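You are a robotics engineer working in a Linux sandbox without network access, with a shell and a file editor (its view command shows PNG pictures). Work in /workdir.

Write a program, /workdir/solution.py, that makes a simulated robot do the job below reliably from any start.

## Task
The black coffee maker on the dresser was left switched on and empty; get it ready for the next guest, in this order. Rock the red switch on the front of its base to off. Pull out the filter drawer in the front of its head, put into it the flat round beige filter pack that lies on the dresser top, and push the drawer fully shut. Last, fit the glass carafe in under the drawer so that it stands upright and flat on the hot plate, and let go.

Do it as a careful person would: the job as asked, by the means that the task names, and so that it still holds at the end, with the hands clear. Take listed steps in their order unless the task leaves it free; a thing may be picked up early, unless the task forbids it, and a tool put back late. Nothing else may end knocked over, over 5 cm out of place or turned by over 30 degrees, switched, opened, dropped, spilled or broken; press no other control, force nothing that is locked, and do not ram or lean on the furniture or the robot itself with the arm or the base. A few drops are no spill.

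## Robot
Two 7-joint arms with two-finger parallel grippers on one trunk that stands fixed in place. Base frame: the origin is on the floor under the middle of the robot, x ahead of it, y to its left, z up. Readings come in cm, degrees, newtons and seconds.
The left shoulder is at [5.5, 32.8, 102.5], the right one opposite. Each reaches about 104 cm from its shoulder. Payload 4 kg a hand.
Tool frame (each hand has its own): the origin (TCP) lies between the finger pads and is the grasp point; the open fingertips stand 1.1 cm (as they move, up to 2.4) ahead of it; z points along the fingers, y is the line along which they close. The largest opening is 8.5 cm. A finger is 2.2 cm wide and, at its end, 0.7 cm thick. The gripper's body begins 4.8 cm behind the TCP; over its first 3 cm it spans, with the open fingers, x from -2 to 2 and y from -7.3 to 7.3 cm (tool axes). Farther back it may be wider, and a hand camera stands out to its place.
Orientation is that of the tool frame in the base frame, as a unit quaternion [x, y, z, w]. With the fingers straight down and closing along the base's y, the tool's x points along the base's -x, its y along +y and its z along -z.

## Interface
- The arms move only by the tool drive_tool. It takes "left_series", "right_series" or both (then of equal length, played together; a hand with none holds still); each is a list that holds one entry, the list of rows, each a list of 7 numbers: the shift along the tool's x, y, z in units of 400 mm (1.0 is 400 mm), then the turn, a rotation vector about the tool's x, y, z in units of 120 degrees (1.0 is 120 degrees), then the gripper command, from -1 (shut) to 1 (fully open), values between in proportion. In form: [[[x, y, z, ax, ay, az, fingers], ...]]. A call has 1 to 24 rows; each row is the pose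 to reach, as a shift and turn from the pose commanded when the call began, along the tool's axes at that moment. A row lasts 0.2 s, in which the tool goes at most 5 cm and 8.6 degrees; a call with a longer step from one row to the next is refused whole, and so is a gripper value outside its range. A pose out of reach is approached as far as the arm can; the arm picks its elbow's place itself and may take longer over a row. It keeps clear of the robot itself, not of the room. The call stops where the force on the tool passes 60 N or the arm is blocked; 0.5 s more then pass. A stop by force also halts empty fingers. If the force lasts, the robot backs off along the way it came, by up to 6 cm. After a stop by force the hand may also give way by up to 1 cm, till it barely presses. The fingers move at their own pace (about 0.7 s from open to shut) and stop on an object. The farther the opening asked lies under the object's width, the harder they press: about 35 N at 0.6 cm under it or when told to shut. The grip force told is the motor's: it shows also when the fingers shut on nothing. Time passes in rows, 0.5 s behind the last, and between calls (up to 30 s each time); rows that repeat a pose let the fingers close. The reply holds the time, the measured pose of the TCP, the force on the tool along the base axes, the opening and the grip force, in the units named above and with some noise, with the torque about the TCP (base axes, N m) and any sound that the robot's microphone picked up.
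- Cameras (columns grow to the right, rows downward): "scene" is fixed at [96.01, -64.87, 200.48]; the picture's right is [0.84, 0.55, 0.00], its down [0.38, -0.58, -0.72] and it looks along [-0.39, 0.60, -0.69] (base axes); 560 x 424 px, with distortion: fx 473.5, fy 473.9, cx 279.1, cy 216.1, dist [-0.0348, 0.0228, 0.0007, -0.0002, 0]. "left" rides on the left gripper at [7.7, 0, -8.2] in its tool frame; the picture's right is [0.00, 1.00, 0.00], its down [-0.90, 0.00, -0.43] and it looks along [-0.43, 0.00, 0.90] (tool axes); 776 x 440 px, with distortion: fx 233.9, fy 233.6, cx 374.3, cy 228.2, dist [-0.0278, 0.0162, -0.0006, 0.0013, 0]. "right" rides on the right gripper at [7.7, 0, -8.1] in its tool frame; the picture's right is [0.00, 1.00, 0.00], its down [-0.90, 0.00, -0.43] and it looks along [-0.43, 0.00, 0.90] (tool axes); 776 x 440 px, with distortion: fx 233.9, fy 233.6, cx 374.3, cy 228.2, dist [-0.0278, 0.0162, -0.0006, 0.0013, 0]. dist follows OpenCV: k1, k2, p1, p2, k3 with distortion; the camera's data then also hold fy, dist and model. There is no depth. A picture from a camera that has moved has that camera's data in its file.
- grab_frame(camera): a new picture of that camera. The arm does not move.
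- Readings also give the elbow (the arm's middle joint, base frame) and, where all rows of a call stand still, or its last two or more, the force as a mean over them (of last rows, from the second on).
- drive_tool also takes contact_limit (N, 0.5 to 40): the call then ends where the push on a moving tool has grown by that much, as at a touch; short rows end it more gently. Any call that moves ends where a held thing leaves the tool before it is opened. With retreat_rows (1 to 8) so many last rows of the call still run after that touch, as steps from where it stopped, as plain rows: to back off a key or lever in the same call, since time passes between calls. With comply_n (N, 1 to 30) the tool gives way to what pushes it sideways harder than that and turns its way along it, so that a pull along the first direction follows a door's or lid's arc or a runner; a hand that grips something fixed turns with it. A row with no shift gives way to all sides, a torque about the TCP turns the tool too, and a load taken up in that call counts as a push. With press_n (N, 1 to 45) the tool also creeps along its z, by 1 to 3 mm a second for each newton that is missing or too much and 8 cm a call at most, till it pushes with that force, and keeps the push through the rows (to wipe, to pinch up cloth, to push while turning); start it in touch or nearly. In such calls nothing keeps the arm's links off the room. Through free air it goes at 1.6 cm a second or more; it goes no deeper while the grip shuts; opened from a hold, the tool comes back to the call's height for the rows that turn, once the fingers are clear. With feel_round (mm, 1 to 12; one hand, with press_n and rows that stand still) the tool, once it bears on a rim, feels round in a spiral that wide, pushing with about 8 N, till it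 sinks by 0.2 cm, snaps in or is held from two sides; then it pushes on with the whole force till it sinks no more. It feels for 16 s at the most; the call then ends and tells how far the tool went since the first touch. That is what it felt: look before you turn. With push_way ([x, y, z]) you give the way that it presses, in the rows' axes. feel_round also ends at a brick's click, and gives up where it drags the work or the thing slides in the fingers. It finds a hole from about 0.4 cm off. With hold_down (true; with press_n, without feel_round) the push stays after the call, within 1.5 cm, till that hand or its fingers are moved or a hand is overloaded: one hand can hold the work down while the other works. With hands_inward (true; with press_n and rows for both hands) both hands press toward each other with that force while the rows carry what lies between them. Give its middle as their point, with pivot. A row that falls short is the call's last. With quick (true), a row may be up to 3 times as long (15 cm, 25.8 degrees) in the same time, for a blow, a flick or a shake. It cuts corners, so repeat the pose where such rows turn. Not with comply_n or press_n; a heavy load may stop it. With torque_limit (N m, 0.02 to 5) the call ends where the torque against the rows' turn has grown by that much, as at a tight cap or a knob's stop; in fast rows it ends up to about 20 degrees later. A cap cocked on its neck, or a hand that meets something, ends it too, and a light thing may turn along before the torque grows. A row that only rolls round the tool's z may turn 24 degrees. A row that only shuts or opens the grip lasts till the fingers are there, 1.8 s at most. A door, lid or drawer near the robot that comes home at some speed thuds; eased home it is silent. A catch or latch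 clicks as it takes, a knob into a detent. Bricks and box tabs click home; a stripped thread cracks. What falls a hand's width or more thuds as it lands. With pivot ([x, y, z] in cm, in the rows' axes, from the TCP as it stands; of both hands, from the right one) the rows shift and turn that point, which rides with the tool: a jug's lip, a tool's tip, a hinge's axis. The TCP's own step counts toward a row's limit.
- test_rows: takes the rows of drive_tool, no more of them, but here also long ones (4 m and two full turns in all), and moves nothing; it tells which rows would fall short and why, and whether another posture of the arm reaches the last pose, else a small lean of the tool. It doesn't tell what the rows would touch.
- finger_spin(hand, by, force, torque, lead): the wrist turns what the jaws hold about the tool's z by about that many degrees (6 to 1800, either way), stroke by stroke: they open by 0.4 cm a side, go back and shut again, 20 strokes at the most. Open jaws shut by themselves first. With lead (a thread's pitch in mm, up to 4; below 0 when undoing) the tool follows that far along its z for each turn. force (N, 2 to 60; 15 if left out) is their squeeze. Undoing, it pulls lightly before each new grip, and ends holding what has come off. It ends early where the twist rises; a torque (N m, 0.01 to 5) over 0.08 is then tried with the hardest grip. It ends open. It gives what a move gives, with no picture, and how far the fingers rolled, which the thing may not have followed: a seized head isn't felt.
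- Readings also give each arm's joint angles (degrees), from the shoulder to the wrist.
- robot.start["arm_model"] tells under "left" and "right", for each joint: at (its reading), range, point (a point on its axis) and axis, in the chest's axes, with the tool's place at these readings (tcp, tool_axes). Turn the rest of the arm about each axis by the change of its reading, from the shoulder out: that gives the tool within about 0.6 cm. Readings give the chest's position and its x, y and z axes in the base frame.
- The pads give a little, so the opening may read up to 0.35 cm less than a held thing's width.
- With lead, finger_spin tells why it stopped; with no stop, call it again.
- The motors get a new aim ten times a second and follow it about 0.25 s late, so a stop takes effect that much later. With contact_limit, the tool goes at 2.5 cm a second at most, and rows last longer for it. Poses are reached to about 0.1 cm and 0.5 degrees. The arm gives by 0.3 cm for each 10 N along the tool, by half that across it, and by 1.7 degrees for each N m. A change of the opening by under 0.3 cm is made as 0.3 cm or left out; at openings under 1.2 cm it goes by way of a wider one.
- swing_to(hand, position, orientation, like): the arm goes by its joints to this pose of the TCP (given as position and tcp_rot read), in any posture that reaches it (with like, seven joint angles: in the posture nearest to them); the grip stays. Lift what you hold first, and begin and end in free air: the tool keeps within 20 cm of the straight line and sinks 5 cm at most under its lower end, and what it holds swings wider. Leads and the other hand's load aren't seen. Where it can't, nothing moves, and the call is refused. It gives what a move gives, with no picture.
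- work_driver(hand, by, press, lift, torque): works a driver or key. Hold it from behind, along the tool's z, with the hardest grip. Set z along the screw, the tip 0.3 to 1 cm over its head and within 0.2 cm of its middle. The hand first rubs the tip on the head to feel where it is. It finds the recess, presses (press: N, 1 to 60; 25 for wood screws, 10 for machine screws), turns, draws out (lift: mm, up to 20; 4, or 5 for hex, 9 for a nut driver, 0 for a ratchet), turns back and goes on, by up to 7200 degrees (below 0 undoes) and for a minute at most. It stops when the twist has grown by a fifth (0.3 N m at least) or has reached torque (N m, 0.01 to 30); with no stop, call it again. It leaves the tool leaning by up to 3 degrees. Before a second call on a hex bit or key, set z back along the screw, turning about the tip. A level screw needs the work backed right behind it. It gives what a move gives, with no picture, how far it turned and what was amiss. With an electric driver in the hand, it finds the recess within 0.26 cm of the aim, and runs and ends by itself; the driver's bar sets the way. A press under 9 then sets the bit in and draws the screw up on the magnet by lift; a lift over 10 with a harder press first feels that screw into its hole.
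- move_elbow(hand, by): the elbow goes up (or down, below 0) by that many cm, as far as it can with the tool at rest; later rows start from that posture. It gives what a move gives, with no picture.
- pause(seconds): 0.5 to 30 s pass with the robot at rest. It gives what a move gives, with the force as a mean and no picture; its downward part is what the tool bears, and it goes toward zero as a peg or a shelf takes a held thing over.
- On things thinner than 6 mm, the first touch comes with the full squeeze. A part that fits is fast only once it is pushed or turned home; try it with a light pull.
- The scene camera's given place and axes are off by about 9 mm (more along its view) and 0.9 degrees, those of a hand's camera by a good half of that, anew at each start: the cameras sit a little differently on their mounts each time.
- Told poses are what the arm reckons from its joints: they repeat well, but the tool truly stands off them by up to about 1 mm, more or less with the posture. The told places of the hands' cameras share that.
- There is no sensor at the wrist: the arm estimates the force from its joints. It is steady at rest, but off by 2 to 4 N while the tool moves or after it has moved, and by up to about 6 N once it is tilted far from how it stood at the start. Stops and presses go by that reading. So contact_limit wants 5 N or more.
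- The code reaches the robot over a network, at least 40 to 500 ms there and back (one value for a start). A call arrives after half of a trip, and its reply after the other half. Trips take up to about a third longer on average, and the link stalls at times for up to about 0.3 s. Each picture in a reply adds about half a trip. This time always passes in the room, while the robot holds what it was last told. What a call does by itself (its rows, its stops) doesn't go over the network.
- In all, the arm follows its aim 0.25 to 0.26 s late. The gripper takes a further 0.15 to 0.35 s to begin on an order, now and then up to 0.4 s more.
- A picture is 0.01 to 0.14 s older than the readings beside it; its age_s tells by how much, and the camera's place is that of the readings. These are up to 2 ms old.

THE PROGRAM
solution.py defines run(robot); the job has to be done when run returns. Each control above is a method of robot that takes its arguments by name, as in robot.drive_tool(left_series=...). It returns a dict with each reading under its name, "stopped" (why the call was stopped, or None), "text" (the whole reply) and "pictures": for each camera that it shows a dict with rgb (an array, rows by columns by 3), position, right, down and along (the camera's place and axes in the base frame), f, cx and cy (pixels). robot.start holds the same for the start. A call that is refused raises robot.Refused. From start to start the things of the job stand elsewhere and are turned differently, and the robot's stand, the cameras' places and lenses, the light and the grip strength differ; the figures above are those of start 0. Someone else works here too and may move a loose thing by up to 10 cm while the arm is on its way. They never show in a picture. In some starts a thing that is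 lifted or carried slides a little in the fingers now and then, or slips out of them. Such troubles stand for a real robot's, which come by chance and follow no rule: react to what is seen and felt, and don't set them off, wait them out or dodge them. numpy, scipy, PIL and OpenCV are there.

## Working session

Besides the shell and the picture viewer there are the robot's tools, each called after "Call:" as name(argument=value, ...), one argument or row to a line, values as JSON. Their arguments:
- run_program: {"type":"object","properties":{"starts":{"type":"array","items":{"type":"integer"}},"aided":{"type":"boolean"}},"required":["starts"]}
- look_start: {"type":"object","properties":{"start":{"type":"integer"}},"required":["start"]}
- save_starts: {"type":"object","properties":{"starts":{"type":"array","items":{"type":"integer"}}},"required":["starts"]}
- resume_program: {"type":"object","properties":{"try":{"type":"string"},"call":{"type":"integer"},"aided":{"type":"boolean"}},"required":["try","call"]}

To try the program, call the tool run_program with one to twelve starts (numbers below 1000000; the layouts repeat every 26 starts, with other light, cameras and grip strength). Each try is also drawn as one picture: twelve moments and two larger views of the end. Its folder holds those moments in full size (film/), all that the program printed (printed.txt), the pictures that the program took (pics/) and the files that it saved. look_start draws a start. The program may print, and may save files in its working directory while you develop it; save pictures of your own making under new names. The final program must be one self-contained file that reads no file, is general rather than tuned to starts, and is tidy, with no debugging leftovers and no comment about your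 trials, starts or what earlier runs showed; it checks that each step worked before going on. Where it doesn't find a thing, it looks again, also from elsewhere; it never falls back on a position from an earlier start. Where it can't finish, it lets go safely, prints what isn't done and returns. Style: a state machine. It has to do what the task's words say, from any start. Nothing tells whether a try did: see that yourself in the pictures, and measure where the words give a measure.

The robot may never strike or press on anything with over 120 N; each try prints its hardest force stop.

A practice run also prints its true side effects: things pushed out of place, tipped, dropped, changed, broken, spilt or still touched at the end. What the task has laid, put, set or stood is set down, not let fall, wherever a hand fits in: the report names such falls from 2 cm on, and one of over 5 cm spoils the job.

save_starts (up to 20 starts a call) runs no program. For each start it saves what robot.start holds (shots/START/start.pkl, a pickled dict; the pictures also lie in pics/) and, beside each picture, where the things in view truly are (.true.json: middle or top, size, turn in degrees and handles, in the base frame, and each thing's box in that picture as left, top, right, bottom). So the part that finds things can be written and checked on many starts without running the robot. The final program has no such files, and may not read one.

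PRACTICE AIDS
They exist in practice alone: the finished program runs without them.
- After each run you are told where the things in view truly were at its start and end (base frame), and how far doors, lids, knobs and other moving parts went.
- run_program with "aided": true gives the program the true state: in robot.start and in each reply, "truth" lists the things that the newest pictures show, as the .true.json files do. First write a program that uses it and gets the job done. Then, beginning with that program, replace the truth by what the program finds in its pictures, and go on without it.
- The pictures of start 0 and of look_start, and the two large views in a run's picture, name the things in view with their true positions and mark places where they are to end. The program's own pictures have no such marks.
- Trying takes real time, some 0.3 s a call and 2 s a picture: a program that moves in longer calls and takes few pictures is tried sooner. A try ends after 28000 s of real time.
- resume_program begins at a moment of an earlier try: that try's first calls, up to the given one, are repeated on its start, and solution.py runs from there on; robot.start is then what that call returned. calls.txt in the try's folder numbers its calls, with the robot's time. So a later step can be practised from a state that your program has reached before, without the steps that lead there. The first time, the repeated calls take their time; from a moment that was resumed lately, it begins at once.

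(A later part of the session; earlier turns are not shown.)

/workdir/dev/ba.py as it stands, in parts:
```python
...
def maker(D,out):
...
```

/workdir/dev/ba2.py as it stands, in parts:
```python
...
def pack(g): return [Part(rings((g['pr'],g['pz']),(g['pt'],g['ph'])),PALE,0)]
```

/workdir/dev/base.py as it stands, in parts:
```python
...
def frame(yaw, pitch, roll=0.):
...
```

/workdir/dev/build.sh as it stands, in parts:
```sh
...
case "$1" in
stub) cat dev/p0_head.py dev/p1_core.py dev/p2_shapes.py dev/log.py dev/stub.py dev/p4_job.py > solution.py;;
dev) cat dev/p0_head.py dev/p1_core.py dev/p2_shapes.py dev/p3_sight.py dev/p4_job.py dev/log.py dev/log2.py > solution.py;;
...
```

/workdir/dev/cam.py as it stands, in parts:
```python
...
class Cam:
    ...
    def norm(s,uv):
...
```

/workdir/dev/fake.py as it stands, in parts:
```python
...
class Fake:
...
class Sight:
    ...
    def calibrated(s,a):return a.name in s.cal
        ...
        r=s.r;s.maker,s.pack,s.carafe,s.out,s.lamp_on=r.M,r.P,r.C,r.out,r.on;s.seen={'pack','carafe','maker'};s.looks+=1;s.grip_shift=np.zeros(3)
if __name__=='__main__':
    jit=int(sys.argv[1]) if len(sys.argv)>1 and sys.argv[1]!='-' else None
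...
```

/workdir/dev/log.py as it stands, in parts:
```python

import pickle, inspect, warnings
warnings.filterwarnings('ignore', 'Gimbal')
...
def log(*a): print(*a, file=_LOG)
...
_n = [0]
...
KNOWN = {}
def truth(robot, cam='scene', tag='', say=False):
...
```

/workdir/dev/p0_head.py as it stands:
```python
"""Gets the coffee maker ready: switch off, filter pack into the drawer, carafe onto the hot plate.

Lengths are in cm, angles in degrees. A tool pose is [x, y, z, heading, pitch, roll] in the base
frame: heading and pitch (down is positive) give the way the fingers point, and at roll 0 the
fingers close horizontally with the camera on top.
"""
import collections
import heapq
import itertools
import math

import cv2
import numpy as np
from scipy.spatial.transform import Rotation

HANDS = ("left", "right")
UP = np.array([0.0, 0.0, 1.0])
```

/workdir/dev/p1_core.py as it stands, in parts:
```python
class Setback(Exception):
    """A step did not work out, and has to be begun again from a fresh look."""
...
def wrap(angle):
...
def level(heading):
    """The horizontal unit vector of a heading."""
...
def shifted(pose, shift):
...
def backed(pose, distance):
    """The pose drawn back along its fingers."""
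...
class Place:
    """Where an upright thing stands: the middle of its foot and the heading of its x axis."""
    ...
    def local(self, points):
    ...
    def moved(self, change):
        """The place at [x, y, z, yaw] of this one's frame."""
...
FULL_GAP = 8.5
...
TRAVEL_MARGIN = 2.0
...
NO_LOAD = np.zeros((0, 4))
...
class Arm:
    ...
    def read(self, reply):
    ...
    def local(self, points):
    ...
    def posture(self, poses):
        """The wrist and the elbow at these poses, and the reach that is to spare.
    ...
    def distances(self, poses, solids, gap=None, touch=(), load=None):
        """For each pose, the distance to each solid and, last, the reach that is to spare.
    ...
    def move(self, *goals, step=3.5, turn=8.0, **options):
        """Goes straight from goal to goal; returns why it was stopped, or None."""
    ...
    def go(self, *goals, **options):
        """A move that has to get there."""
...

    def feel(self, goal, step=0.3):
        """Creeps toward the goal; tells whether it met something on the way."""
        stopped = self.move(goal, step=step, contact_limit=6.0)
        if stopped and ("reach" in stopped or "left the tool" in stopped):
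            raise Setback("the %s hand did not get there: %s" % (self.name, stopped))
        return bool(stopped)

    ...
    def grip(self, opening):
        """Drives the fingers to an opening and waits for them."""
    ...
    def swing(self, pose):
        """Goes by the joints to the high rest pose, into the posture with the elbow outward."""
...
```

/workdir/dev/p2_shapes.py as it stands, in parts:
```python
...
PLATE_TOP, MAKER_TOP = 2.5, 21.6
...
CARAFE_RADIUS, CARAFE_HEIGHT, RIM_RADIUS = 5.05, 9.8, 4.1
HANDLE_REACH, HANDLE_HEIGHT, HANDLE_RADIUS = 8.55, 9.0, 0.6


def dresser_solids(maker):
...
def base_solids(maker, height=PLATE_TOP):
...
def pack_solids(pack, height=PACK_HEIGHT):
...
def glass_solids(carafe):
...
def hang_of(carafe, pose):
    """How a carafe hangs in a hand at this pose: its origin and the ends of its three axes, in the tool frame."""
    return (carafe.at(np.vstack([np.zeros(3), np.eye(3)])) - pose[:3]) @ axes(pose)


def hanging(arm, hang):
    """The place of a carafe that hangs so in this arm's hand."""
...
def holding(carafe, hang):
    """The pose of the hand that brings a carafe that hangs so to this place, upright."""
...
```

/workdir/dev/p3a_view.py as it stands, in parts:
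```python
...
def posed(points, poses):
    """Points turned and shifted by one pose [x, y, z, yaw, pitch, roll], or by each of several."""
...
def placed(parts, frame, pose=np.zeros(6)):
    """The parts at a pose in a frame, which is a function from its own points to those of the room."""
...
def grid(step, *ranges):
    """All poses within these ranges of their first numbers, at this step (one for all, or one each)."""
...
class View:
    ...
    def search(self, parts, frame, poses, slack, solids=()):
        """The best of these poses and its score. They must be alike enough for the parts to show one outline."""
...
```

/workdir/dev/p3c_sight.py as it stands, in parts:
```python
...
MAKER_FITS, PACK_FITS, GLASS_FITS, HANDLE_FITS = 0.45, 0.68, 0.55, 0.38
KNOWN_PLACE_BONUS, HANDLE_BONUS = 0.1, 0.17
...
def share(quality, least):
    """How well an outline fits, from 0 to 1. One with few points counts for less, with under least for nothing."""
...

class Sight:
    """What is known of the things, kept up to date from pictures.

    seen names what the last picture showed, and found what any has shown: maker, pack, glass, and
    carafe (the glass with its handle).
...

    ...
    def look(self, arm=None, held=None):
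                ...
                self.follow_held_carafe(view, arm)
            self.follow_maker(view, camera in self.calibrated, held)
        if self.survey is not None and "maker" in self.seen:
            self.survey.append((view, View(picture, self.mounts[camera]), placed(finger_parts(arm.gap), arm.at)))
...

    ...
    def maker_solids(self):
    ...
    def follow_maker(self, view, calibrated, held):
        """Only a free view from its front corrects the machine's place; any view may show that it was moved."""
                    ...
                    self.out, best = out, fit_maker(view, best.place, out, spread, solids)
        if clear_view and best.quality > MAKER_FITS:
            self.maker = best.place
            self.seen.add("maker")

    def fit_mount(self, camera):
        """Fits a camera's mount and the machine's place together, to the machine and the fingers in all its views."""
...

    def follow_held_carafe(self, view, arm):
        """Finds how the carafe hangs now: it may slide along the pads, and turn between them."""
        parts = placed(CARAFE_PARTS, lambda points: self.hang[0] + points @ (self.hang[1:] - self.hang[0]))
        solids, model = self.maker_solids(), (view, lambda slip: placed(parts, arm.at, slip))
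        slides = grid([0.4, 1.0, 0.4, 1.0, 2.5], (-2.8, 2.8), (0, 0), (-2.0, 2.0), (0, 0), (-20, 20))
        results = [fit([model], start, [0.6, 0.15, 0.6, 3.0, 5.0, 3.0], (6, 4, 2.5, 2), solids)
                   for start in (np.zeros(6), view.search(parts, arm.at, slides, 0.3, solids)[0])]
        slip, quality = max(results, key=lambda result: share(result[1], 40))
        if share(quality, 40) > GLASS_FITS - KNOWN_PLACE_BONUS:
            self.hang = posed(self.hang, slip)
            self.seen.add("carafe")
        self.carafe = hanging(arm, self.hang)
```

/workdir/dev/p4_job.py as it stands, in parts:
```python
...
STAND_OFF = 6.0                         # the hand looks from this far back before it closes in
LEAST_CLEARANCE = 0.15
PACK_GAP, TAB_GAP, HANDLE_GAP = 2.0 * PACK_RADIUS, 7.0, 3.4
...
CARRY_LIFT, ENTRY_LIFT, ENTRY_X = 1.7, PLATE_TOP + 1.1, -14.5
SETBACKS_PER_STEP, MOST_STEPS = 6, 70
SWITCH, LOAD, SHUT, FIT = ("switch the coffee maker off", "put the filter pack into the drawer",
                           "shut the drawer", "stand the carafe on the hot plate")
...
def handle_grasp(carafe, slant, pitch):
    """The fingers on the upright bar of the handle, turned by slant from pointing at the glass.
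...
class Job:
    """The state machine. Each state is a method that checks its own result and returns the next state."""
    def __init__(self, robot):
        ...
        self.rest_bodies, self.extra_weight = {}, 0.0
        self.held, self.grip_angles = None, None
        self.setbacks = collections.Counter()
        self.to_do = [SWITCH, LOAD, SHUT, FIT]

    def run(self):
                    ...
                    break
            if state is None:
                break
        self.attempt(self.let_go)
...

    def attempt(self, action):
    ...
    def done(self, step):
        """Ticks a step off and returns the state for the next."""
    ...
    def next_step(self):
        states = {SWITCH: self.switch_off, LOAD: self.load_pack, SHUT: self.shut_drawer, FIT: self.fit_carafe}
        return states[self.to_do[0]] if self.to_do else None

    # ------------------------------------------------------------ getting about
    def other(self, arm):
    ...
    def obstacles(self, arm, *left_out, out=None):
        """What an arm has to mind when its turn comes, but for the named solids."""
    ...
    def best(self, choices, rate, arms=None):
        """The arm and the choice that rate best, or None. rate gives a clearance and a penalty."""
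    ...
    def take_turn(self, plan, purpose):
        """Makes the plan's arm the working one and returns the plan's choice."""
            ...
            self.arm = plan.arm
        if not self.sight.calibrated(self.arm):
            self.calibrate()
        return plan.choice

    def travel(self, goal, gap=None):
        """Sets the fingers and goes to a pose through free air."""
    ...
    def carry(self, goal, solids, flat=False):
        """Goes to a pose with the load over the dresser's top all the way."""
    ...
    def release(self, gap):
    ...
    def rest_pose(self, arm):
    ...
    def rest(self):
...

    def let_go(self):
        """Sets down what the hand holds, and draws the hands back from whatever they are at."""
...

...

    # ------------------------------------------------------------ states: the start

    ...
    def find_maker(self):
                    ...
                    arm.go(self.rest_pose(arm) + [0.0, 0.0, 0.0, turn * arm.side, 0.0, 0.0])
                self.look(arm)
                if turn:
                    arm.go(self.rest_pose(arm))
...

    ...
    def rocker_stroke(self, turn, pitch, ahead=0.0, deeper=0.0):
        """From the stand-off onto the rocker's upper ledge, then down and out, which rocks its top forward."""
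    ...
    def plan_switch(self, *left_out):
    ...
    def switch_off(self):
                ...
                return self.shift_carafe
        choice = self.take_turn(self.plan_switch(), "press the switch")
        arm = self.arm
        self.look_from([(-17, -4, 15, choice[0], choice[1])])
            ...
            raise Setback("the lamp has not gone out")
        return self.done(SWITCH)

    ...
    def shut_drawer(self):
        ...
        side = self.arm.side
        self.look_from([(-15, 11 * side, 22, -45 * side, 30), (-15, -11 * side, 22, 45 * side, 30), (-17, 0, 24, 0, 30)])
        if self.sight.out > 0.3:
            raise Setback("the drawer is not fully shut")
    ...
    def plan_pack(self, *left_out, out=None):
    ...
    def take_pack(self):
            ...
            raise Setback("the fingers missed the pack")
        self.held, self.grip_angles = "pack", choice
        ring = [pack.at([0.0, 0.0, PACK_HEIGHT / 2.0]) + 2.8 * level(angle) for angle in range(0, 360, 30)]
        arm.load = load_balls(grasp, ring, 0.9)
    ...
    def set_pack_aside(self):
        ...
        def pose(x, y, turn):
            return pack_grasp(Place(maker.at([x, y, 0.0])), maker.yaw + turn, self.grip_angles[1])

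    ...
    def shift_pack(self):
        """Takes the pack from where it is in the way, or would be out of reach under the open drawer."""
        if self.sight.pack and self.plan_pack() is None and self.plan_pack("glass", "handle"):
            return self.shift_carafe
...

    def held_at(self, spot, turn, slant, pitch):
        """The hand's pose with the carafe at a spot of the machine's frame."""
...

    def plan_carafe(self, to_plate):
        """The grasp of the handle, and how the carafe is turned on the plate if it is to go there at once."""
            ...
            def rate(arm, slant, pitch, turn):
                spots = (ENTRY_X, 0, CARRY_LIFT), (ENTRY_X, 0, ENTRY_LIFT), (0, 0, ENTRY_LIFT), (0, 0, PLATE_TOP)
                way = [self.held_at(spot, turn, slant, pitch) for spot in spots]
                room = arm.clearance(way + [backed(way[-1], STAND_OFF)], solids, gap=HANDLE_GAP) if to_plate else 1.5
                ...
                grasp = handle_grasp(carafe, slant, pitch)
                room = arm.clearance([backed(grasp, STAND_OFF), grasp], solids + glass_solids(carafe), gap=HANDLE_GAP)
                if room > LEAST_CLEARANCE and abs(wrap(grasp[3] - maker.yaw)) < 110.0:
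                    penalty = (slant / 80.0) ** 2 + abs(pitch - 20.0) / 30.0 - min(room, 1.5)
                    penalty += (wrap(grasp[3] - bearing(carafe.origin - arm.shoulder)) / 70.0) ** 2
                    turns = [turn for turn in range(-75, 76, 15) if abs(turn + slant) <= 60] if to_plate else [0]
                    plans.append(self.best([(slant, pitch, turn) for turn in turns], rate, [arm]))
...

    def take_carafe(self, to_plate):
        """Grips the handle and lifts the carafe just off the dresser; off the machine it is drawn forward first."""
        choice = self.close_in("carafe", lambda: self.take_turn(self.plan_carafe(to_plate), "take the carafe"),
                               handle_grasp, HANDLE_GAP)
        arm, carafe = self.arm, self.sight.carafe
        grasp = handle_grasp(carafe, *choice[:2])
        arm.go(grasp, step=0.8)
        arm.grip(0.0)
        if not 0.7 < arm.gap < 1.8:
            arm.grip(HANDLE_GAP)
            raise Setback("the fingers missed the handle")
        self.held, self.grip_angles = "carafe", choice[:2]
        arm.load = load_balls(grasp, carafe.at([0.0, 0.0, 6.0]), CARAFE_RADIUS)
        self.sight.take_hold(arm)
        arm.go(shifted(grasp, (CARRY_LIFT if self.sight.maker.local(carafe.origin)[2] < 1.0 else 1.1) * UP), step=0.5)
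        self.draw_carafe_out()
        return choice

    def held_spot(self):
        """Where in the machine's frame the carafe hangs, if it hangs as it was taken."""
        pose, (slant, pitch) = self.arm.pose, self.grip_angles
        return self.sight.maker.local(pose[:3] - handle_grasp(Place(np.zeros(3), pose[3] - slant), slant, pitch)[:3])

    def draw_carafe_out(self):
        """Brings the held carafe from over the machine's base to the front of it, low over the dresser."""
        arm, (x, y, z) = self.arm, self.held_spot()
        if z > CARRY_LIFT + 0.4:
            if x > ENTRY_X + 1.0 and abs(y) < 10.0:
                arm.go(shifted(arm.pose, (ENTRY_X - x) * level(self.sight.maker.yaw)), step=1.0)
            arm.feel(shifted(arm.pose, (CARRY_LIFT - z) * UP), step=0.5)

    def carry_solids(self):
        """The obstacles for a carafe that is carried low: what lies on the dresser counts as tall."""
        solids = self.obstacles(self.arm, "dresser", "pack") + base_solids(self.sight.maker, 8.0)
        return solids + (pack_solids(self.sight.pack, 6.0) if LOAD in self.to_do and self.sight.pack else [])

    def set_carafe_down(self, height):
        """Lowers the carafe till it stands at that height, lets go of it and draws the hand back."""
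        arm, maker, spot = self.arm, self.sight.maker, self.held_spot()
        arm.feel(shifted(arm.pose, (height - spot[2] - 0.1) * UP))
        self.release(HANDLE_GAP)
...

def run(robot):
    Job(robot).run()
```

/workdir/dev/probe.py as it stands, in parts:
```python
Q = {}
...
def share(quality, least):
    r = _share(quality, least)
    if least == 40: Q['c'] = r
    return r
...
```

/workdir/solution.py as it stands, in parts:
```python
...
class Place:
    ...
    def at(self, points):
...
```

View /workdir/pics/v.png

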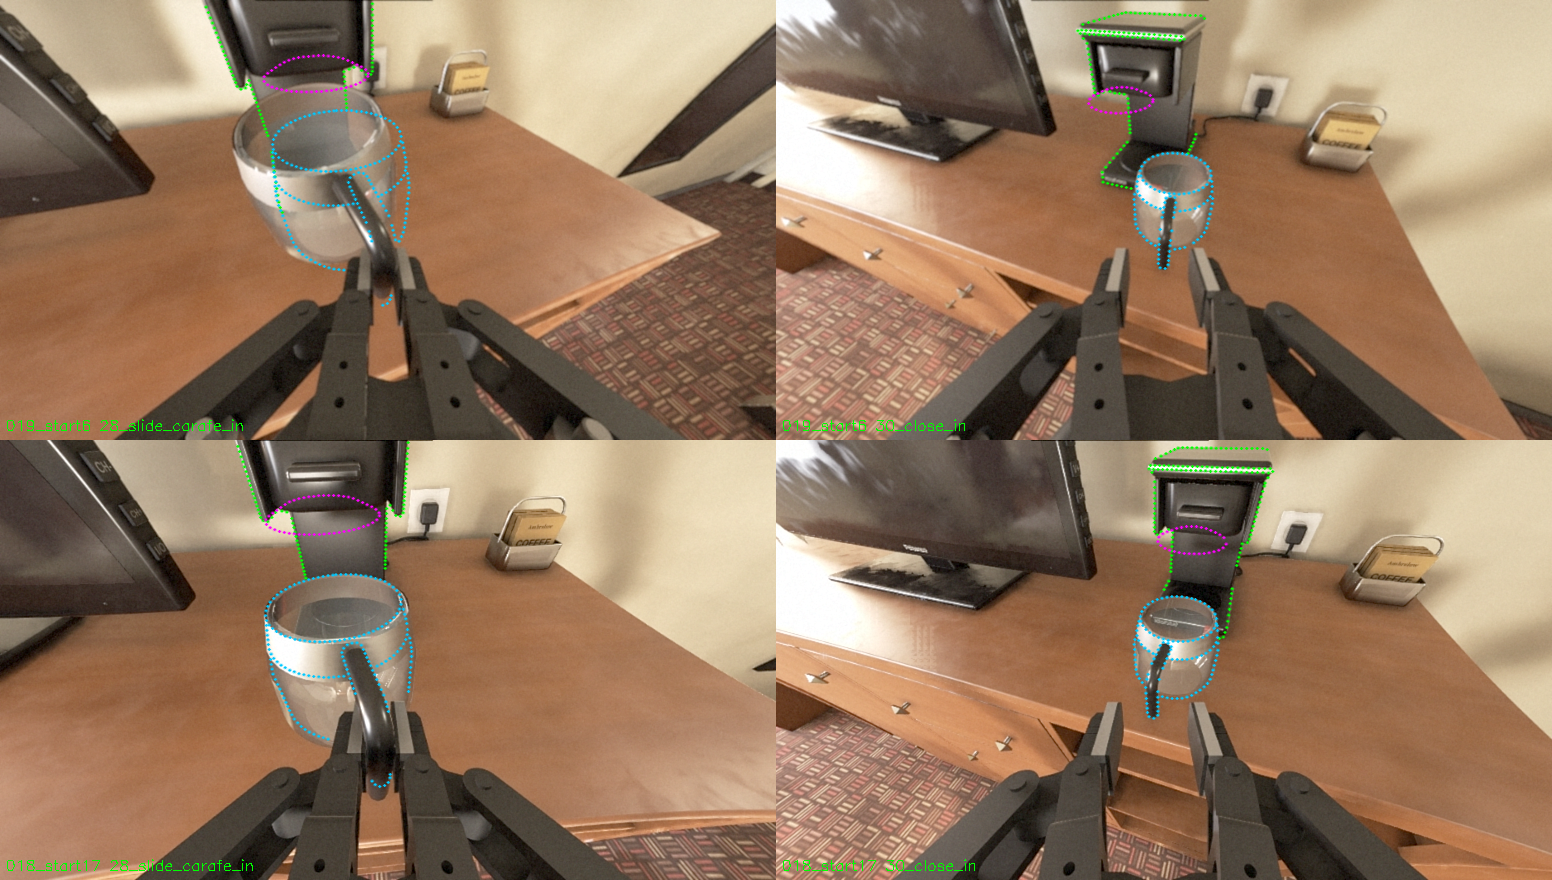

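```bash
cd /workdir && python - <<'EOF'
def sub(f,a,b):
    s=open(f).read();assert s.count(a)==1,(f,a);open(f,'w').write(s.replace(a,b))
f='dev/p3c_sight.py'
s=open(f).read();i=s.index('    def follow_held_carafe')
open(f,'w').write(s[:i]+'''    def follow_held_carafe(self, view, arm):
        """Finds how the carafe hangs now: it may slide and turn between the pads, and swivel about its handle."""
        solids = self.maker_solids()

        def fitted(hang):
            model = view, lambda slip: placed(hung_parts(hang), arm.at, slip)
            slip, quality = fit([model], np.zeros(6), [0.6, 0.15, 0.6, 3.0, 5.0, 3.0], (6, 4, 2.5, 2), solids)
            return share(quality, 40), posed(hang, slip)

        def slid(hang):
            slides = grid([0.4, 1.0, 0.4, 1.0, 2.5], (-2.8, 2.8), (0, 0), (-2.0, 2.0), (0, 0), (-20, 20))
            slip, score = view.search(hung_parts(hang), arm.at, slides, 0.3, solids)
            return score, posed(hang, slip)
        results = [fitted(self.hang), fitted(slid(self.hang)[1])]
        if max(quality for quality, _ in results) < GLASS_FITS + 0.05:
            tries = sorted((slid(swivelled(self.hang, turn)) for turn in range(-30, 31, 5)), key=lambda t: -t[0])
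            results += [fitted(hang) for _, hang in tries[:4]]
        quality, hang = max(results, key=lambda result: result[0])
        if quality > GLASS_FITS - KNOWN_PLACE_BONUS:
            self.hang = hang
            self.seen.add("carafe")
        self.carafe = hanging(arm, self.hang)
''')
sub(f,'''class Sight:''','''def hung_parts(hang):
    """The parts of a held carafe, in the tool frame."""
    return placed(CARAFE_PARTS, lambda points: hang[0] + points @ (hang[1:] - hang[0]))


def swivelled(hang, turn):
    """The hang after a turn about the handle's upright bar."""
    bar = np.array([-HANDLE_REACH, 0.0, 0.0])
    return hang[0] + Place(bar, turn).at(FRAME_POINTS - bar) @ (hang[1:] - hang[0])


class Sight:''')
sub(f,'''        if clear_view and best.quality > MAKER_FITS:
            self.maker = best.place
            self.seen.add("maker")
''','''        if clear_view and best.quality > MAKER_FITS:
            self.seen.add("maker")
            if not calibrated or best.quality > MAKER_FITS + 0.13 or math.dist(best.place.origin, self.maker.origin) > 1:
                self.maker = best.place
''')
f='dev/p2_shapes.py'
sub(f,'carafe.at(np.vstack([np.zeros(3), np.eye(3)]))','carafe.at(FRAME_POINTS)')
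sub(f,'''HANDLE_REACH, HANDLE_HEIGHT, HANDLE_RADIUS = 8.55, 9.0, 0.6
''','''HANDLE_REACH, HANDLE_HEIGHT, HANDLE_RADIUS = 8.55, 9.0, 0.6
FRAME_POINTS = np.vstack([np.zeros(3), np.eye(3)])
''')
sub('dev/probe.py',"Q['c'] = r","Q['c'] = max(r, Q.get('c', 0))")
EOF
(OMP_NUM_THREADS=1 python dev/replay.py 019_start6 2>&1 | grep slide_caraf) & (OMP_NUM_THREADS=1 python dev/replay.py 018_start17 2>&1 | grep slide_caraf); wait
```

```text
28_slide_caraf r M0.00 ------------------------------- P0.00 ------------- C0.70 H0.00 [-0.12  0.04 -0.08 -0.29] None 1.2s 11/11
33_slide_caraf r M0.00 ------------------------------- P0.00 ------------- C0.67 H0.00 [-0.20  0.01  0.04  0.33] None 0.1s 1/0
34_slide_caraf r M0.00 ------------------------------- P0.00 ------------- C0.66 H0.00 [-0.17  0.01  0.04  0.29] None 0.1s 1/1
35_slide_caraf r M0.66 ------------------------------- P0.00 ------------- C0.64 H0.00 [-0.18  0.10  0.02  0.24] None 0.2s 1/1
36_slide_caraf r M0.54 ------------------------------- P0.00 ------------- C0.63 H0.00 [-0.20  0.06  0.02  0.17] None 0.1s 1/1
37_slide_caraf r M0.62 ------------------------------- P0.00 ------------- C0.62 H0.00 [-0.21  0.08  0.05  0.10] None 0.1s 1/1
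28_slide_caraf r M0.75 ------------------------------- P0.00 ------------- C0.77 H0.00 [-0.19  0.18  0.08 -0.02] None 1.1s 5/4
33_slide_caraf r M0.74 ------------------------------- P0.00 ------------- C0.79 H0.00 [-0.26  0.17  0.08  0.71] None 0.1s 14/14
38_slide_caraf r M0.75 ------------------------------- P0.00 ------------- C0.74 H0.00 [-0.28  0.14  0.13  0.35] None 0.1s 1/1
39_slide_caraf r M0.73 ------------------------------- P0.00 ------------- C0.73 H0.00 [-0.34  0.11  0.12  0.22] None 0.1s 1/1
40_slide_caraf r M0.75 ------------------------------- P0.00 ------------- C0.71 H0.00 [-0.30  0.20  0.07  0.18] None 0.1s 1/1
41_slide_caraf r M0.69 ------------------------------- P0.00 ------------- C0.69 H0.00 [-0.28  0.13  0.07  0.20] None 0.2s 1/1
42_slide_caraf r M0.77 ------------------------------- P0.00 ------------- C0.72 H0.00 [-0.28  0.14  0.06  0.37] None 0.2s 1/1
```

```bash
cd /workdir && cp dev/p4_job.py /tmp/p4_old.py && python - <<'EOF'
def sub(f,a,b):
    s=open(f).read();assert s.count(a)==1,(f,a,s.count(a));open(f,'w').write(s.replace(a,b))
def block(f,a,b,new):
    s=open(f).read();i=s.index(a);j=s.index(b,i);open(f,'w').write(s[:i]+new+s[j:])
sub('dev/p3c_sight.py','''            self.follow_maker(view, camera in self.calibrated, held)
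''','''            if camera in self.calibrated or self.survey is not None or not self.calibrated:
                self.follow_maker(view, camera in self.calibrated, held)
''')
sub('dev/p1_core.py','''    def feel(self, goal, step=0.3):
        """Creeps toward the goal; tells whether it met something on the way."""
        stopped = self.move(goal, step=step, contact_limit=6.0)''','''    def feel(self, *goals, step=0.3):
        """Creeps from goal to goal; tells whether it met something on the way."""
        stopped = self.move(*goals, step=step, turn=3.0, contact_limit=6.0)''')
f='dev/p4_job.py'
sub(f,'''SETBACKS_PER_STEP, MOST_STEPS = 6, 70
''','''STROKE_CHANGES = (0.0, 0.0), (0.0, 0.25), (0.2, 0.25), (-0.2, 0.35), (0.1, 0.55)
SETBACKS_PER_STEP, MOST_STEPS = 6, 70
''')
sub(f,'''        self.held, self.grip_angles = None, None
''','''        self.held, self.pack_pitch = None, None
''')
sub(f,'''                    break
            if state is None:''','''                    break
                if self.setbacks[state.__name__] % 3 == 0 and state != self.unfold:
                    self.attempt(self.unwind)
            if state is None:''')
sub(f,'''        return states[self.to_do[0]] if self.to_do else None
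''','''        return states[self.to_do[0]] if self.to_do else self.review
''')
sub(f,'''        if not self.sight.calibrated(self.arm):
            self.calibrate()
        return plan.choice''','''        self.calibrate()
        return plan.choice''')
block(f,'    def let_go(self):','    # ------------------------------------------------------------ states: the start','''    def unwind(self):
        """Brings the working arm back into the posture that it began with."""
        self.rest()
        self.arm.swing(self.rest_pose(self.arm))

    def let_go(self):
        """Sets down what the hand holds, and draws the hand back from whatever it is at."""
        arm, sight = self.arm, self.sight
        if self.held and arm.gripping:
            self.attempt(self.set_carafe_aside if self.held == "carafe" else self.set_pack_aside)
        if self.held and arm.gripping:
            arm.feel(shifted(arm.pose, -25.0 * UP), step=0.5)
        close = self.held or arm.gripping or arm.clearance(arm.pose, self.obstacles(arm)) < 1.0
        if self.held == "carafe":
            x, y, z, turn = self.held_spot()
            sight.carafe = sight.maker.moved([x, y, PLATE_TOP if x > -5.0 and abs(y) < 5.0 else 0.0, turn])
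        elif self.held == "pack":
            sight.pack = None
        self.release(arm.gap + 2.0 if arm.gripping else arm.opening)
        if close:
            arm.move(backed(arm.pose, STAND_OFF), step=1.5)

    # ------------------------------------------------------------ looking

    def look(self):
        self.sight.look(self.arm, self.held)

    def look_from(self, spots):
        """Looks from the first of these spots [x, y, z, turn, pitch] of the machine's frame that is free."""
        maker, arm = self.sight.maker, self.arm
        for x, y, z, turn, pitch in spots:
            pose = np.r_[maker.at([x, y, z]), maker.yaw + turn, pitch, 0.0]
            if arm.clearance(pose, self.obstacles(arm)) > TRAVEL_MARGIN:
                self.travel(pose)
                self.look()
                break

    def calibrate(self):
        """Shows the machine to the working hand's camera from several sides, once, to learn how that camera sits."""
        arm, sight, back = self.arm, self.sight, -self.sight.out
        if arm.name in sight.calibrated:
            return
        if arm.opening < FULL_GAP:
            arm.grip(FULL_GAP)
        sight.survey = views = []
        try:
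            for side in (arm.side, -arm.side):
                self.look_from([(back - 19, 13 * side, 27, -35 * side, 30), (back - 22, 6 * side, 27, -18 * side, 30),
                                (back - 26, 3 * side, 27, -8 * side, 30)])
            self.look_from([(back - 19, 0, 19, 0, 15), (back - 22, 0, 22, 0, 20)])
        finally:
            sight.survey = None
        if len(views) < 2:
            raise Setback("the machine does not show well enough to the %s hand's camera" % arm.name)
        sight.calibrated.add(arm.name)

    def search(self, name):
        """Looks for a thing till it is seen: from over where it was, then from ever other places."""
        sight = self.sight
        places = [[(-24, y, 27, turn, 40), (-27, y, 30, turn, 30), (-27, y / 2, 30, turn / 2, 25)]
                  for y, turn in ((0, 0), (-16, 0), (12, -10), (-22, -20), (-12, 25), (8, 20))]
        known = sight.pack if name == "pack" else sight.carafe
        if known:
            x, y, _ = sight.maker.local(known.origin)
            places.insert(0, [(x - 10, y, 26, 0, 48), (x - 15, y, 28, 0, 40)])
        looks = [self.look] + [functools.partial(self.look_from, spots) for spots in places]
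        for look in looks + [functools.partial(sight.look, self.other(self.arm)), sight.look]:
            look()
            if name in sight.seen:
                return
        raise Setback("the %s is not to be seen" % name)

    def close_in(self, name, choose, grasp, gap):
        """Comes up to a loose thing in stages, with a fresh look at each, and returns the choice of grasp."""
        sight, stage, only_hidden = self.sight, 0, False
        for _ in range(12):
            if stage < 2:
                choice = choose()
            arm, thing = self.arm, getattr(sight, name)
            pose = grasp(thing, *choice[:2])
            high = backed(pose, STAND_OFF + 3.0)
            high[2] = max(high[2], sight.maker.origin[2] + 15.0)
            if stage == 0 and arm.clearance(high, self.obstacles(arm), gap=gap) > TRAVEL_MARGIN:
                self.travel(high, gap)
            elif stage < 2:
                stage = 1
                self.travel(backed(pose, STAND_OFF), gap)
            else:
                arm.go(backed(pose, 3.4), step=1.5)
            self.look()
            if name not in sight.seen and not only_hidden:
                if stage:
                    arm.go(backed(pose, STAND_OFF), step=1.5)
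                self.search(name)
                stage, only_hidden = 0, math.dist(thing.origin, getattr(sight, name).origin) < 0.7
            elif stage and math.dist(grasp(getattr(sight, name), *choice[:2])[:3], pose[:3]) > 1.0:
                stage, only_hidden = 1, False
            elif stage == 2:
                return choice
            else:
                stage += 1
        raise Setback("the %s does not stay in one place" % name)

''')
sub(f,"                self.look(arm)\n","                self.sight.look(arm)\n")
sub(f,'''        if not self.sight.calibrated(self.arm):
            self.calibrate()
        for name in ("carafe", "pack"):
            if getattr(self.sight, name) is None:
                self.search(name)''','''        self.calibrate()
        for name in ("carafe", "pack"):
            if name not in self.sight.found:
                self.search(name)''')
block(f,'''        choice = self.take_turn(self.plan_switch(), "press the switch")
        arm = self.arm''','''        return self.done(SWITCH)''','''        sight, tries = self.sight, self.setbacks["switch_off"]
        turn, pitch = self.take_turn(self.plan_switch(), "press the switch")
        self.look_from([(-17, -4, 15, turn, pitch)])
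        choice = self.take_turn(self.plan_switch(), "press the switch")
        self.travel(self.rocker_stroke(*choice)[0], gap=0.0)
        self.look()
        if not tries or sight.lamp_on is not False:
            start, over, on, rocked, free = self.rocker_stroke(*choice, *STROKE_CHANGES[tries % len(STROKE_CHANGES)])
            self.arm.go(over, step=1.5)
            self.arm.go(on, rocked, step=0.2)
            self.arm.go(free, start, step=1.5)
            self.look()
        for spot in ((-19, 0, 19, 0, 25), (-20, 9, 20, -25, 30), (-20, -9, 20, 25, 30)):
            if sight.lamp_on is None:
                self.look_from([spot])
        if sight.lamp_on is not False:
            raise Setback("the lamp has not gone out")
''')
sub(f,'''        self.held, self.grip_angles = "pack", choice
''','''        self.held, self.pack_pitch = "pack", choice[1]
''')
sub(f,"self.grip_angles[1])","self.pack_pitch)")
sub(f,'''        self.look_from([(-15, 11 * side, 22, -45 * side, 30), (-15, -11 * side, 22, 45 * side, 30), (-17, 0, 24, 0, 30)])
''','''        self.look_from([(-15, 11 * way, 22, -45 * way, 30) for way in (side, -side)] + [(-17, 0, 24, 0, 30)])
''')
sub(f,'''        if self.sight.pack and self.plan_pack() is None''','''        if self.sight.pack is None:
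            self.search("pack")
        if self.plan_pack() is None''')
block(f,'    def held_at(self','    def plan_carafe','')
sub(f,'''                way = [self.held_at(spot, turn, slant, pitch) for spot in spots]''','''                way = [handle_grasp(maker.moved([*spot, turn]), slant, pitch) for spot in spots]''')
block(f,'    def take_carafe(self','def run(robot):','''    def take_carafe(self, to_plate):
        """Grips the handle and lifts the carafe just off the dresser; returns the turn planned for the plate."""
        choice = self.close_in("carafe", lambda: self.take_turn(self.plan_carafe(to_plate), "take the carafe"),
                               handle_grasp, HANDLE_GAP)
        arm, sight = self.arm, self.sight
        grasp = handle_grasp(sight.carafe, *choice[:2])
        arm.go(grasp, step=0.8)
        arm.grip(0.0)
        if not 0.7 < arm.gap < 1.8:
            arm.grip(HANDLE_GAP)
            raise Setback("the fingers missed the handle")
        self.held, sight.hang = "carafe", hang_of(sight.carafe, grasp)
        arm.go(shifted(grasp, (CARRY_LIFT if self.held_spot()[2] < 1.0 else ENTRY_LIFT - PLATE_TOP) * UP), step=0.5)
        self.draw_carafe_out()
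        return choice[2]

    def held_spot(self):
        """Where the held carafe is in the machine's frame: x, y, z and its turn."""
        maker, carafe = self.sight.maker, hanging(self.arm, self.sight.hang)
        return *maker.local(carafe.origin), wrap(carafe.yaw - maker.yaw)

    def held_at(self, *spot):
        """The hand's pose with the carafe, as it hangs now, upright at such a spot."""
        return holding(self.sight.maker.moved(spot), self.sight.hang)

    def watch_carafe(self):
        """Looks how the carafe hangs, so that the next moves make up for any slip."""
        self.look()
        if "carafe" not in self.sight.seen:
            raise Setback("the carafe does not show in the fingers")
        origin, _, _, above = self.sight.hang
        self.arm.load = np.array([[*origin + 6.0 * (above - origin), CARAFE_RADIUS]])

    def bring_carafe(self, *spots):
        """Moves the carafe gently from spot to spot, upright; tells whether it met something."""
        arm, way = self.arm, [self.held_at(*spot) for spot in spots]
        if arm.clearance(way, self.obstacles(arm), load=NO_LOAD) < 0.0:
            raise Setback("the carafe hangs too far askew in the fingers")
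        return arm.feel(*way, step=0.5)

    def draw_carafe_out(self):
        """Brings the held carafe upright and low over the dresser; from over the machine's base it goes forward."""
        x, y, z, _ = self.held_spot()
        if z > CARRY_LIFT + 0.3 and x > ENTRY_X + 1.0 and abs(y) < 10.0:
            self.arm.go(shifted(self.arm.pose, (ENTRY_X - x) * level(self.sight.maker.yaw)), step=1.0)
        self.watch_carafe()
        x, y, _, turn = self.held_spot()
        self.bring_carafe((x, y, CARRY_LIFT, turn))

    def carry_solids(self):
        """The obstacles for a carafe that is carried low: what lies on the dresser counts as tall."""
        solids = self.obstacles(self.arm, "dresser", "pack") + base_solids(self.sight.maker, 8.0)
        return solids + (pack_solids(self.sight.pack, 6.0) if LOAD in self.to_do and self.sight.pack else [])

    def set_carafe_down(self, x, y, z, turn):
        """Lowers the carafe till it stands at a spot, lets go of it and draws the hand back."""
        self.watch_carafe()
        self.bring_carafe((x, y, z + 0.7, turn), (x, y, z - 0.15, turn))
        x, y, _, turn = self.held_spot()
        self.release(HANDLE_GAP)
        self.sight.carafe = self.sight.maker.moved([x, y, z, turn])
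        self.arm.go(backed(self.arm.pose, STAND_OFF), step=1.2)
        self.look()

    def set_carafe_aside(self):
        """Stands the held carafe on a free spot, turned so that it is easy to take again."""
        self.draw_carafe_out()
        arm, solids, standing = self.arm, self.carry_solids(), self.obstacles(self.arm)

        def rate(arm, x, y, turn):
            pose = self.held_at(x, y, 0.0, turn)
            clearance = min(arm.clearance(shifted(pose, CARRY_LIFT * UP), solids) - 1.0,
                            arm.clearance([backed(pose, STAND_OFF), pose], standing, gap=HANDLE_GAP, load=NO_LOAD))
            return clearance, abs(turn) / 45.0 + np.linalg.norm(pose[:3] - arm.position) / 12.0
        spots = list(itertools.product((-4, -10, -16), (-30, -24, -18)))
        spots += [(ENTRY_X - 0.5, y) for y in (-8, 0) if self.to_do == [FIT]]
        plan = self.best([(*spot, turn) for spot in spots for turn in range(-135, 136, 15)], rate, [arm])
        if plan is None:
            raise Setback("there is no free spot for the carafe")
        x, y, turn = plan.choice
        self.carry(self.held_at(x, y, CARRY_LIFT, turn), solids, flat=True)
        self.set_carafe_down(x, y, 0.0, turn)

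    def shift_carafe(self):
        """Takes the carafe from where it is in the way, or turns its handle to where it can be held better."""
        self.take_carafe(to_plate=False)
        self.set_carafe_aside()
        return self.next_step()

    def carafe_on_plate(self):
        if "glass" not in self.sight.seen:
            self.search("glass")
        x, y, z = self.sight.maker.local(self.sight.carafe.origin)
        return math.hypot(x, y) < 0.9 and abs(z - PLATE_TOP) < 0.5

    def fit_carafe(self):
        if not self.carafe_on_plate():
            if self.plan_carafe(to_plate=True) is None:
                return self.shift_carafe
            turn = self.take_carafe(to_plate=True)
            self.carry(self.held_at(ENTRY_X, 0.0, CARRY_LIFT, turn), self.carry_solids(), flat=True)
            for before, x in zip(ENTRY_STAGES, ENTRY_STAGES[1:]):
                self.watch_carafe()
                if self.bring_carafe((before, 0.0, ENTRY_LIFT, turn), (x, 0.0, ENTRY_LIFT, turn)):
                    raise Setback("the carafe touches the machine")
            self.set_carafe_down(0.0, 0.0, PLATE_TOP, turn)
            if not self.carafe_on_plate():
                raise Setback("the carafe does not stand in the middle of the plate")
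        return self.done(FIT)

    # ------------------------------------------------------------ states: the end

    def review(self):
        """Looks from the front whether all still holds."""
        self.look_from([(-22, 0, 17, 0, 25), (-24, 0, 22, 0, 25)])
        undone = {SWITCH: self.sight.lamp_on, SHUT: self.sight.out > 0.3, FIT: not self.carafe_on_plate()}
        self.to_do = [step for step in undone if undone[step]]
        return self.next_step() if self.to_do else None


''')
sub(f,'''STROKE_CHANGES =''','''ENTRY_STAGES = ENTRY_X, -11.0, -7.7, -4.0, 0.0
STROKE_CHANGES =''')
sub('dev/p0_head.py','import heapq\n','import functools\nimport heapq\n')
# the kinematic stand-in
f='dev/fake.py'
block(f,'class Sight:','if __name__',"""class Sight:
    def __init__(s,r): s.r=r;s.maker=s.pack=s.carafe=None;s.out=0;s.seen=set();s.found=set();s.calibrated=set();s.looks=0;s.survey=None;s.hang=None
    def look(s,a=None,held=None):
        r=s.r;s.maker,s.pack,s.carafe,s.out,s.lamp_on=r.M,r.P,r.C,r.out,r.on;s.seen={'pack','carafe','maker','glass'};s.found=s.seen;s.looks+=1
        if s.survey is not None:
            s.survey.append(0)
            if len(s.survey)==1:r.ev.append('')
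            r.ev[-1]='cal%s%d'%(a.name[0],len(s.survey))
""")
EOF
(OMP_NUM_THREADS=1 python dev/fake.py - 0 1 2 3 4 5 6 7 8 9 10 11 12 > /tmp/a.txt 2>&1 & OMP_NUM_THREADS=1 python dev/fake.py - 13 14 15 16 17 18 19 20 21 22 23 24 25 > /tmp/b.txt 2>&1; wait); cat /tmp/a.txt /tmp/b.txt
```

```text
0 [-14.   6.] [ -2. -26.] 51 call3 Sl0 Dl Pl-20/30 E-45/38 Dl calr3 Cr31/22 s-20 y0 | 37 looks 104s 3s 
1 [-17.   9.] [ -6. -27.] 1 call3 Sl0 Dl Pl-20/30 E-45/38 Dl Cl-19/22 s-20 y0 | 34 looks 91s 4s 
2 [-18.   7.] [  2. -25.] -31 call3 Sl0 Dl Pl-20/30 E-45/46 Dl Cl-31/22 s0 y0 | 34 looks 92s 4s 
3 [-19.  10.] [  5. -18.] -83 call3 Sl0 Dl Pl-20/30 E-45/50 Dl calr3 Cr-3/22 s80 y-30 | 36 looks 105s 3s 
4 [-17.   8.] [ -2. -32.] 78 call3 Sl0 Dl Pl-20/30 E-45/51 Dl calr2 Cr58/22 s-20 y0 | 36 looks 108s 4s 
5 [-18.   4.] [-21. -22.] -123 call3 Sl0 Dl Pl-20/30 E-45/40 Dl Cl-93/22 s30 y0 | 33 looks 97s 3s 
6 [-16.   5.] [-20. -10.] 109 call3 Sl-40 Dl Pl-20/30 E-45/38 Dl calr3 Cr89/22 s-20 y0 | 36 looks 114s 3s 
7 [-18.  10.] [-15. -25.] -105 call3 Sl0 Dl Pl-20/30 E-45/46 Dl Cl-75/22 s30 y0 | 34 looks 96s 3s 
8 [-14.   4.] [-17. -19.] -53 call3 Sl0 Dl Pl-30/30 E-45/44 Dl Cl-43/22 s10 y0 | 34 looks 91s 4s 
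9 [-13.   3.] [-22. -11.] 97 call3 Sl-30 Dl Pl-20/30 E-33/31 Dl calr2 Cr77/22 s-20 y0 | 36 looks 111s 3s 
10 [-14.  10.] [ -4. -21.] 148 call3 Sl0 Dl Pl-20/30 E-45/50 Dl calr3 Cr68/22 s-80 y59 | 36 looks 107s 3s 
11 [-17.  10.] [-16. -22.] 57 call3 Sl0 Dl Pl-10/30 E-45/51 Dl calr2 Cr37/22 s-20 y0 | 36 looks 104s 4s 
12 [-18.  11.] [-12. -28.] 45 call3 Sl0 Dl Pl-10/30 E-45/47 Dl calr2 Cr35/22 s-10 y0 | 36 looks 103s 4s 
13 [-18.   7.] [-18. -20.] 40 call3 Sl0 Dl Pl-20/30 E-45/46 Dl calr2 Cr30/22 s-10 y0 | 36 looks 103s 4s 
14 [-15.   3.] [-15. -21.] -27 call3 Sl0 Dl Pl-30/30 E-45/44 Dl Cl-37/22 s-10 y0 | 34 looks 90s 4s 
15 [-16.   5.] [-22. -25.] -93 call3 Sl0 Dl Pl-20/30 E-45/39 Dl Cl-73/22 s20 y0 | 34 looks 93s 3s 
16 [-14.   9.] [-15. -28.] 37 call3 Sl0 Dl Pl-20/30 E-45/51 Dl calr2 Cr27/22 s-10 y0 | 36 looks 102s 4s 
17 [-15.   9.] [-21. -21.] 113 call3 Sl0 Dl Pl-10/30 E-45/47 Dl calr2 Cr93/22 s-20 y15 | 36 looks 106s 3s 
18 [-17.  11.] [ -7. -34.] 25 call3 Sl0 Dl Pl-10/30 E-45/47 Dl calr2 Cr15/22 s-10 y0 | 36 looks 103s 4s 
19 [-15.   4.] [-22. -15.] -157 call3 Sl-10 Dl Pl-30/30 E-45/44 Dl Cl-87/22 s70 y-44 | 33 looks 97s 2s 
20 [-14.   6.] [-20. -24.] -77 call3 Sl0 Dl Pl-20/30 E-45/46 Dl Cl-57/22 s20 y0 | 34 looks 93s 4s 
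21 [-12.  12.] [-10. -33.] -71 call3 Sl0 Dl Pl-10/30 E-45/51 Dl Cl-61/22 s10 y0 | 34 looks 94s 4s 
22 [-14.  11.] [-15. -25.] 12 calr2 Sr-45 Dr Pr-15/30 E0/51 Dr Cr-13/32 s20 y0 | 31 looks 90s 3s 
23 [-12.  10.] [-19. -36.] -127 call3 Sl0 Dl Pl-10/30 E-45/47 Dl Cl-87/22 s40 y-14 | 34 looks 96s 3s 
24 [-14.   8.] [ -1. -31.] -122 call3 Sl0 Dl Pl-20/30 E-45/39 Dl Cl-42/14 s80 y-45 | 33 looks 95s 2s 
25 [-13.  10.] [ -2. -32.] 94 call3 Sl0 Dl Pl-20/30 E-45/38 Dl calr3 Cr54/22 s-40 sw sw y94 | 31 looks 107s 4s fit_carafe: the carafe hangs too far askew in the fingers / set_carafe_aside: the carafe hangs too far askew in the fingers / fit_carafe: no hand has room to take the carafe / shift_carafe: no hand has room to take the carafe / shift_carafe: no hand has room t
```

```bash
cd /workdir && cat > /tmp/d.py <<'EOF'
__name__='x';exec(open('/workdir/dev/fake.py').read())
np.set_printoptions(suppress=True,precision=2,linewidth=200)
real=Job.bring_carafe
def bc(self,*spots):
    arm=self.arm;way=[self.held_at(*s) for s in spots];print(way,arm.distances(np.array(way),self.obstacles(arm),load=NO_LOAD),arm.posture(np.array(way))[2],arm.shoulder,self.sight.maker.origin,arm.joints)
    return real(self,*spots)
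Job.bring_carafe=bc
r=Fake(25);r.job=Job(r);r.job.run()
EOF
OMP_NUM_THREADS=1 python /tmp/d.py | head -8
```

```text
[array([ 80.85, -39.98, 122.91,  54.  ,  22.  ,   0.  ])] [[66.62  5.88 55.71 78.8   9.33 25.33 32.62 33.96 33.05 34.37 34.36 37.32 -5.25]] [-0.25] [  5.5  -32.81 102.49] [ 82.8   1.5 115. ] [-33.45  62.13 -66.02  14.95  -3.26  83.03  63.94]
fit_carafe: the carafe hangs too far askew in the fingers
[array([ 80.85, -39.98, 122.91,  54.  ,  22.  ,   0.  ])] [[66.62  5.88 55.71 78.8   9.33 25.33 32.62 33.96 33.05 34.37 34.36 37.32 -5.25]] [-0.25] [  5.5  -32.81 102.49] [ 82.8   1.5 115. ] [-33.45  62.13 -66.02  14.95  -3.26  83.03  63.94]
set_carafe_aside: the carafe hangs too far askew in the fingers
fit_carafe: no hand has room to take the carafe
shift_carafe: no hand has room to take the carafe
shift_carafe: no hand has room to take the carafe
shift_carafe: no hand has room to take the carafe
```

```bash
cd /workdir && python - <<'EOF'
def sub(f,a,b):
    s=open(f).read();assert s.count(a)==1,(f,a,s.count(a));open(f,'w').write(s.replace(a,b))
f='dev/p4_job.py'
sub(f,'''        if arm.clearance(way, self.obstacles(arm), load=NO_LOAD) < 0.0:''','''        if arm.distances(way, self.obstacles(arm), load=NO_LOAD)[:, :-1].min() < 0.0:''')
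sub(f,'''                room = arm.clearance([backed(grasp, STAND_OFF), grasp], solids + glass_solids(carafe), gap=HANDLE_GAP)
                if room > LEAST_CLEARANCE and abs(wrap(grasp[3] - maker.yaw)) < 110.0:
                    penalty = (slant / 80.0) ** 2 + abs(pitch - 20.0) / 30.0 - min(room, 1.5)
''','''                room = arm.clearance([backed(grasp, STAND_OFF), grasp], solids + glass_solids(carafe), gap=HANDLE_GAP)
                spare = arm.posture(shifted(grasp, CARRY_LIFT * UP)[None])[2][0]
                if min(room, spare) > LEAST_CLEARANCE and abs(wrap(grasp[3] - maker.yaw)) < 110.0:
                    penalty = (slant / 80.0) ** 2 + abs(pitch - 20.0) / 30.0 - min(room, 1.5) - min(spare / 4.0, 0.75)
''')
sub(f,'''                                (back - 26, 3 * side, 27, -8 * side, 30)])''','''                                (back - 26, 3 * side, 27, -8 * side, 30), (back - 22, -6 * side, 27, 5 * side, 20)])''')
EOF
cat > dev/log2.py <<'EOF'


def _f(v): return '[' + ' '.join('%5.2f' % x for x in v) + ']'
class _Tap:
    def __init__(s, robot): s.robot = robot
    def grab_frame(s, camera):
        s.rep = s.robot.grab_frame(camera=camera); return s.rep
_look = Sight.look
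def _logged_look(self, arm=None, held=None):
    if not isinstance(self.robot, _Tap): KNOWN.update({t['name']: t for t in self.robot.start.get('truth', [])}); self.robot = _Tap(self.robot)
    who = [f.function for f in inspect.stack(0)[1:7] if f.function not in ('look', 'look_from', 'watch_carafe')][0]
    before = {k: v for k, v in self.__dict__.items() if k not in ('robot', 'survey')}
    before = {k: (np.r_[v.origin, v.yaw] if isinstance(v, Place) else copy.deepcopy(v)) for k, v in before.items()}
    Q.clear(); t0 = time.process_time(); _look(self, arm, held); t0 = time.process_time() - t0
    rep, cam = self.robot.rep, arm.name if arm else 'scene'
    extra = dict(position=arm.position, quat=arm.rotation.as_quat(), gap=arm.gap, opening=arm.opening) if arm else {}
    pickle.dump({'pic': rep['pictures'][cam], 'rep': {k: v for k, v in rep.items() if k != 'pictures'}, 'cam': cam, 'held': held, 'before': before, **extra}, open(f'snap_{_n[0]:02d}_{who}.pkl', 'wb'))
    line = 'LOOK %02d %-14s %s %.1fs q %s seen %s lamp %s out %.2f' % (_n[0], who, cam[0], t0, ' '.join('%s%.2f' % kv for kv in Q.items()), ''.join(sorted(x[0] for x in self.seen)), self.lamp_on, self.out); _n[0] += 1
    if self.maker:
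        line += ' M' + _f(np.r_[self.maker.origin, self.maker.yaw])
        if 'pack' in self.seen: line += ' P' + _f(self.maker.local(self.pack.origin))
        if self.seen & {'glass', 'carafe'}: line += ' C' + _f(np.r_[self.maker.local(self.carafe.origin), wrap(self.carafe.yaw - self.maker.yaw)])
        if held == 'carafe': H = arm.at(self.hang); line += ' lean %.1f hang %s' % (math.degrees(math.acos(min(1, H[3, 2] - H[0, 2]))), _f(self.hang[0]))
    log(line)
    if 'truth' in rep:
        KNOWN.update({t['name']: t for t in rep['truth']})
        try: M, P, C = truth(None, None, who)
        except KeyError: return
        if self.maker: log('   ERR M', _f(np.r_[M.local(self.maker.origin), wrap(self.maker.yaw - M.yaw)]), *(['P', _f(self.pack.origin - P.origin)] if 'pack' in self.seen else []), *(['C', _f(np.r_[self.carafe.origin - C.origin, wrap(self.carafe.yaw - C.yaw)])] if self.seen & {'glass', 'carafe'} else []))
Sight.look = _logged_look
_print = print
def print(*a): _print(*a); log('PRINT', *a)
EOF
sed -i 's/^import pickle, inspect, warnings/import pickle, inspect, warnings, copy, time/' dev/log.py
cat > dev/build.sh <<'EOF'
#!/bin/sh
cd /workdir/dev
P="p0_head.py p1_core.py p2_shapes.py p3a_view.py p3b_models.py p3c_sight.py p4_job.py"
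case "$1" in
dev) cat $P log.py probe.py log2.py > ../solution.py;;
final) cat $P > ../solution.py;;
esac
cd .. && python -m py_compile solution.py && echo built
EOF
dev/build.sh dev; (OMP_NUM_THREADS=1 python dev/fake.py - 4 9 11 12 13 > /tmp/a.txt 2>&1 & OMP_NUM_THREADS=1 python dev/fake.py - 16 17 18 22 24 25 > /tmp/b.txt 2>&1; wait); cat /tmp/a.txt /tmp/b.txt
```

```text
built
4 [-17.   8.] [ -2. -32.] 78 call3 Sl0 Dl Pl-20/30 E-45/51 Dl calr3 Cr58/22 s-20 y0 | 37 looks 108s 3s 
9 [-13.   3.] [-22. -11.] 97 call3 Sl-30 Dl Pl-20/30 E-33/31 Dl calr3 Cr77/22 s-20 y0 | 37 looks 112s 3s 
11 [-17.  10.] [-16. -22.] 57 call3 Sl0 Dl Pl-10/30 E-45/51 Dl calr3 Cr37/22 s-20 y0 | 37 looks 104s 4s 
12 [-18.  11.] [-12. -28.] 45 call3 Sl0 Dl Pl-10/30 E-45/47 Dl calr3 Cr35/22 s-10 y0 | 37 looks 104s 4s 
13 [-18.   7.] [-18. -20.] 40 call3 Sl0 Dl Pl-20/30 E-45/46 Dl calr3 Cr30/22 s-10 y0 | 37 looks 103s 4s 
16 [-14.   9.] [-15. -28.] 37 call3 Sl0 Dl Pl-20/30 E-45/51 Dl calr3 Cr27/22 s-10 y0 | 37 looks 103s 4s 
17 [-15.   9.] [-21. -21.] 113 call3 Sl0 Dl Pl-10/30 E-45/47 Dl calr3 Cr93/22 s-20 y15 | 37 looks 107s 3s 
18 [-17.  11.] [ -7. -34.] 25 call3 Sl0 Dl Pl-10/30 E-45/47 Dl calr3 Cr15/22 s-10 y0 | 37 looks 104s 4s 
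22 [-14.  11.] [-15. -25.] 12 calr3 Sr-45 Dr Pr-15/30 E0/51 Dr sw sw y12 | 22 looks 70s 5s fit_carafe: the machine does not show well enough to the left hand's camera / fit_carafe: the machine does not show well enough to the left hand's camera / fit_carafe: the machine does not show well enough to the left hand's camera / fit_carafe: the machine do
24 [-14.   8.] [ -1. -31.] -122 call3 Sl0 Dl Pl-20/30 E-45/39 Dl Cl-42/14 s80 y-45 | 33 looks 95s 2s 
25 [-13.  10.] [ -2. -32.] 94 call3 Sl0 Dl Pl-20/30 E-45/38 Dl calr3 Cr44/22 s-50 y30 | 37 looks 106s 3s 
```

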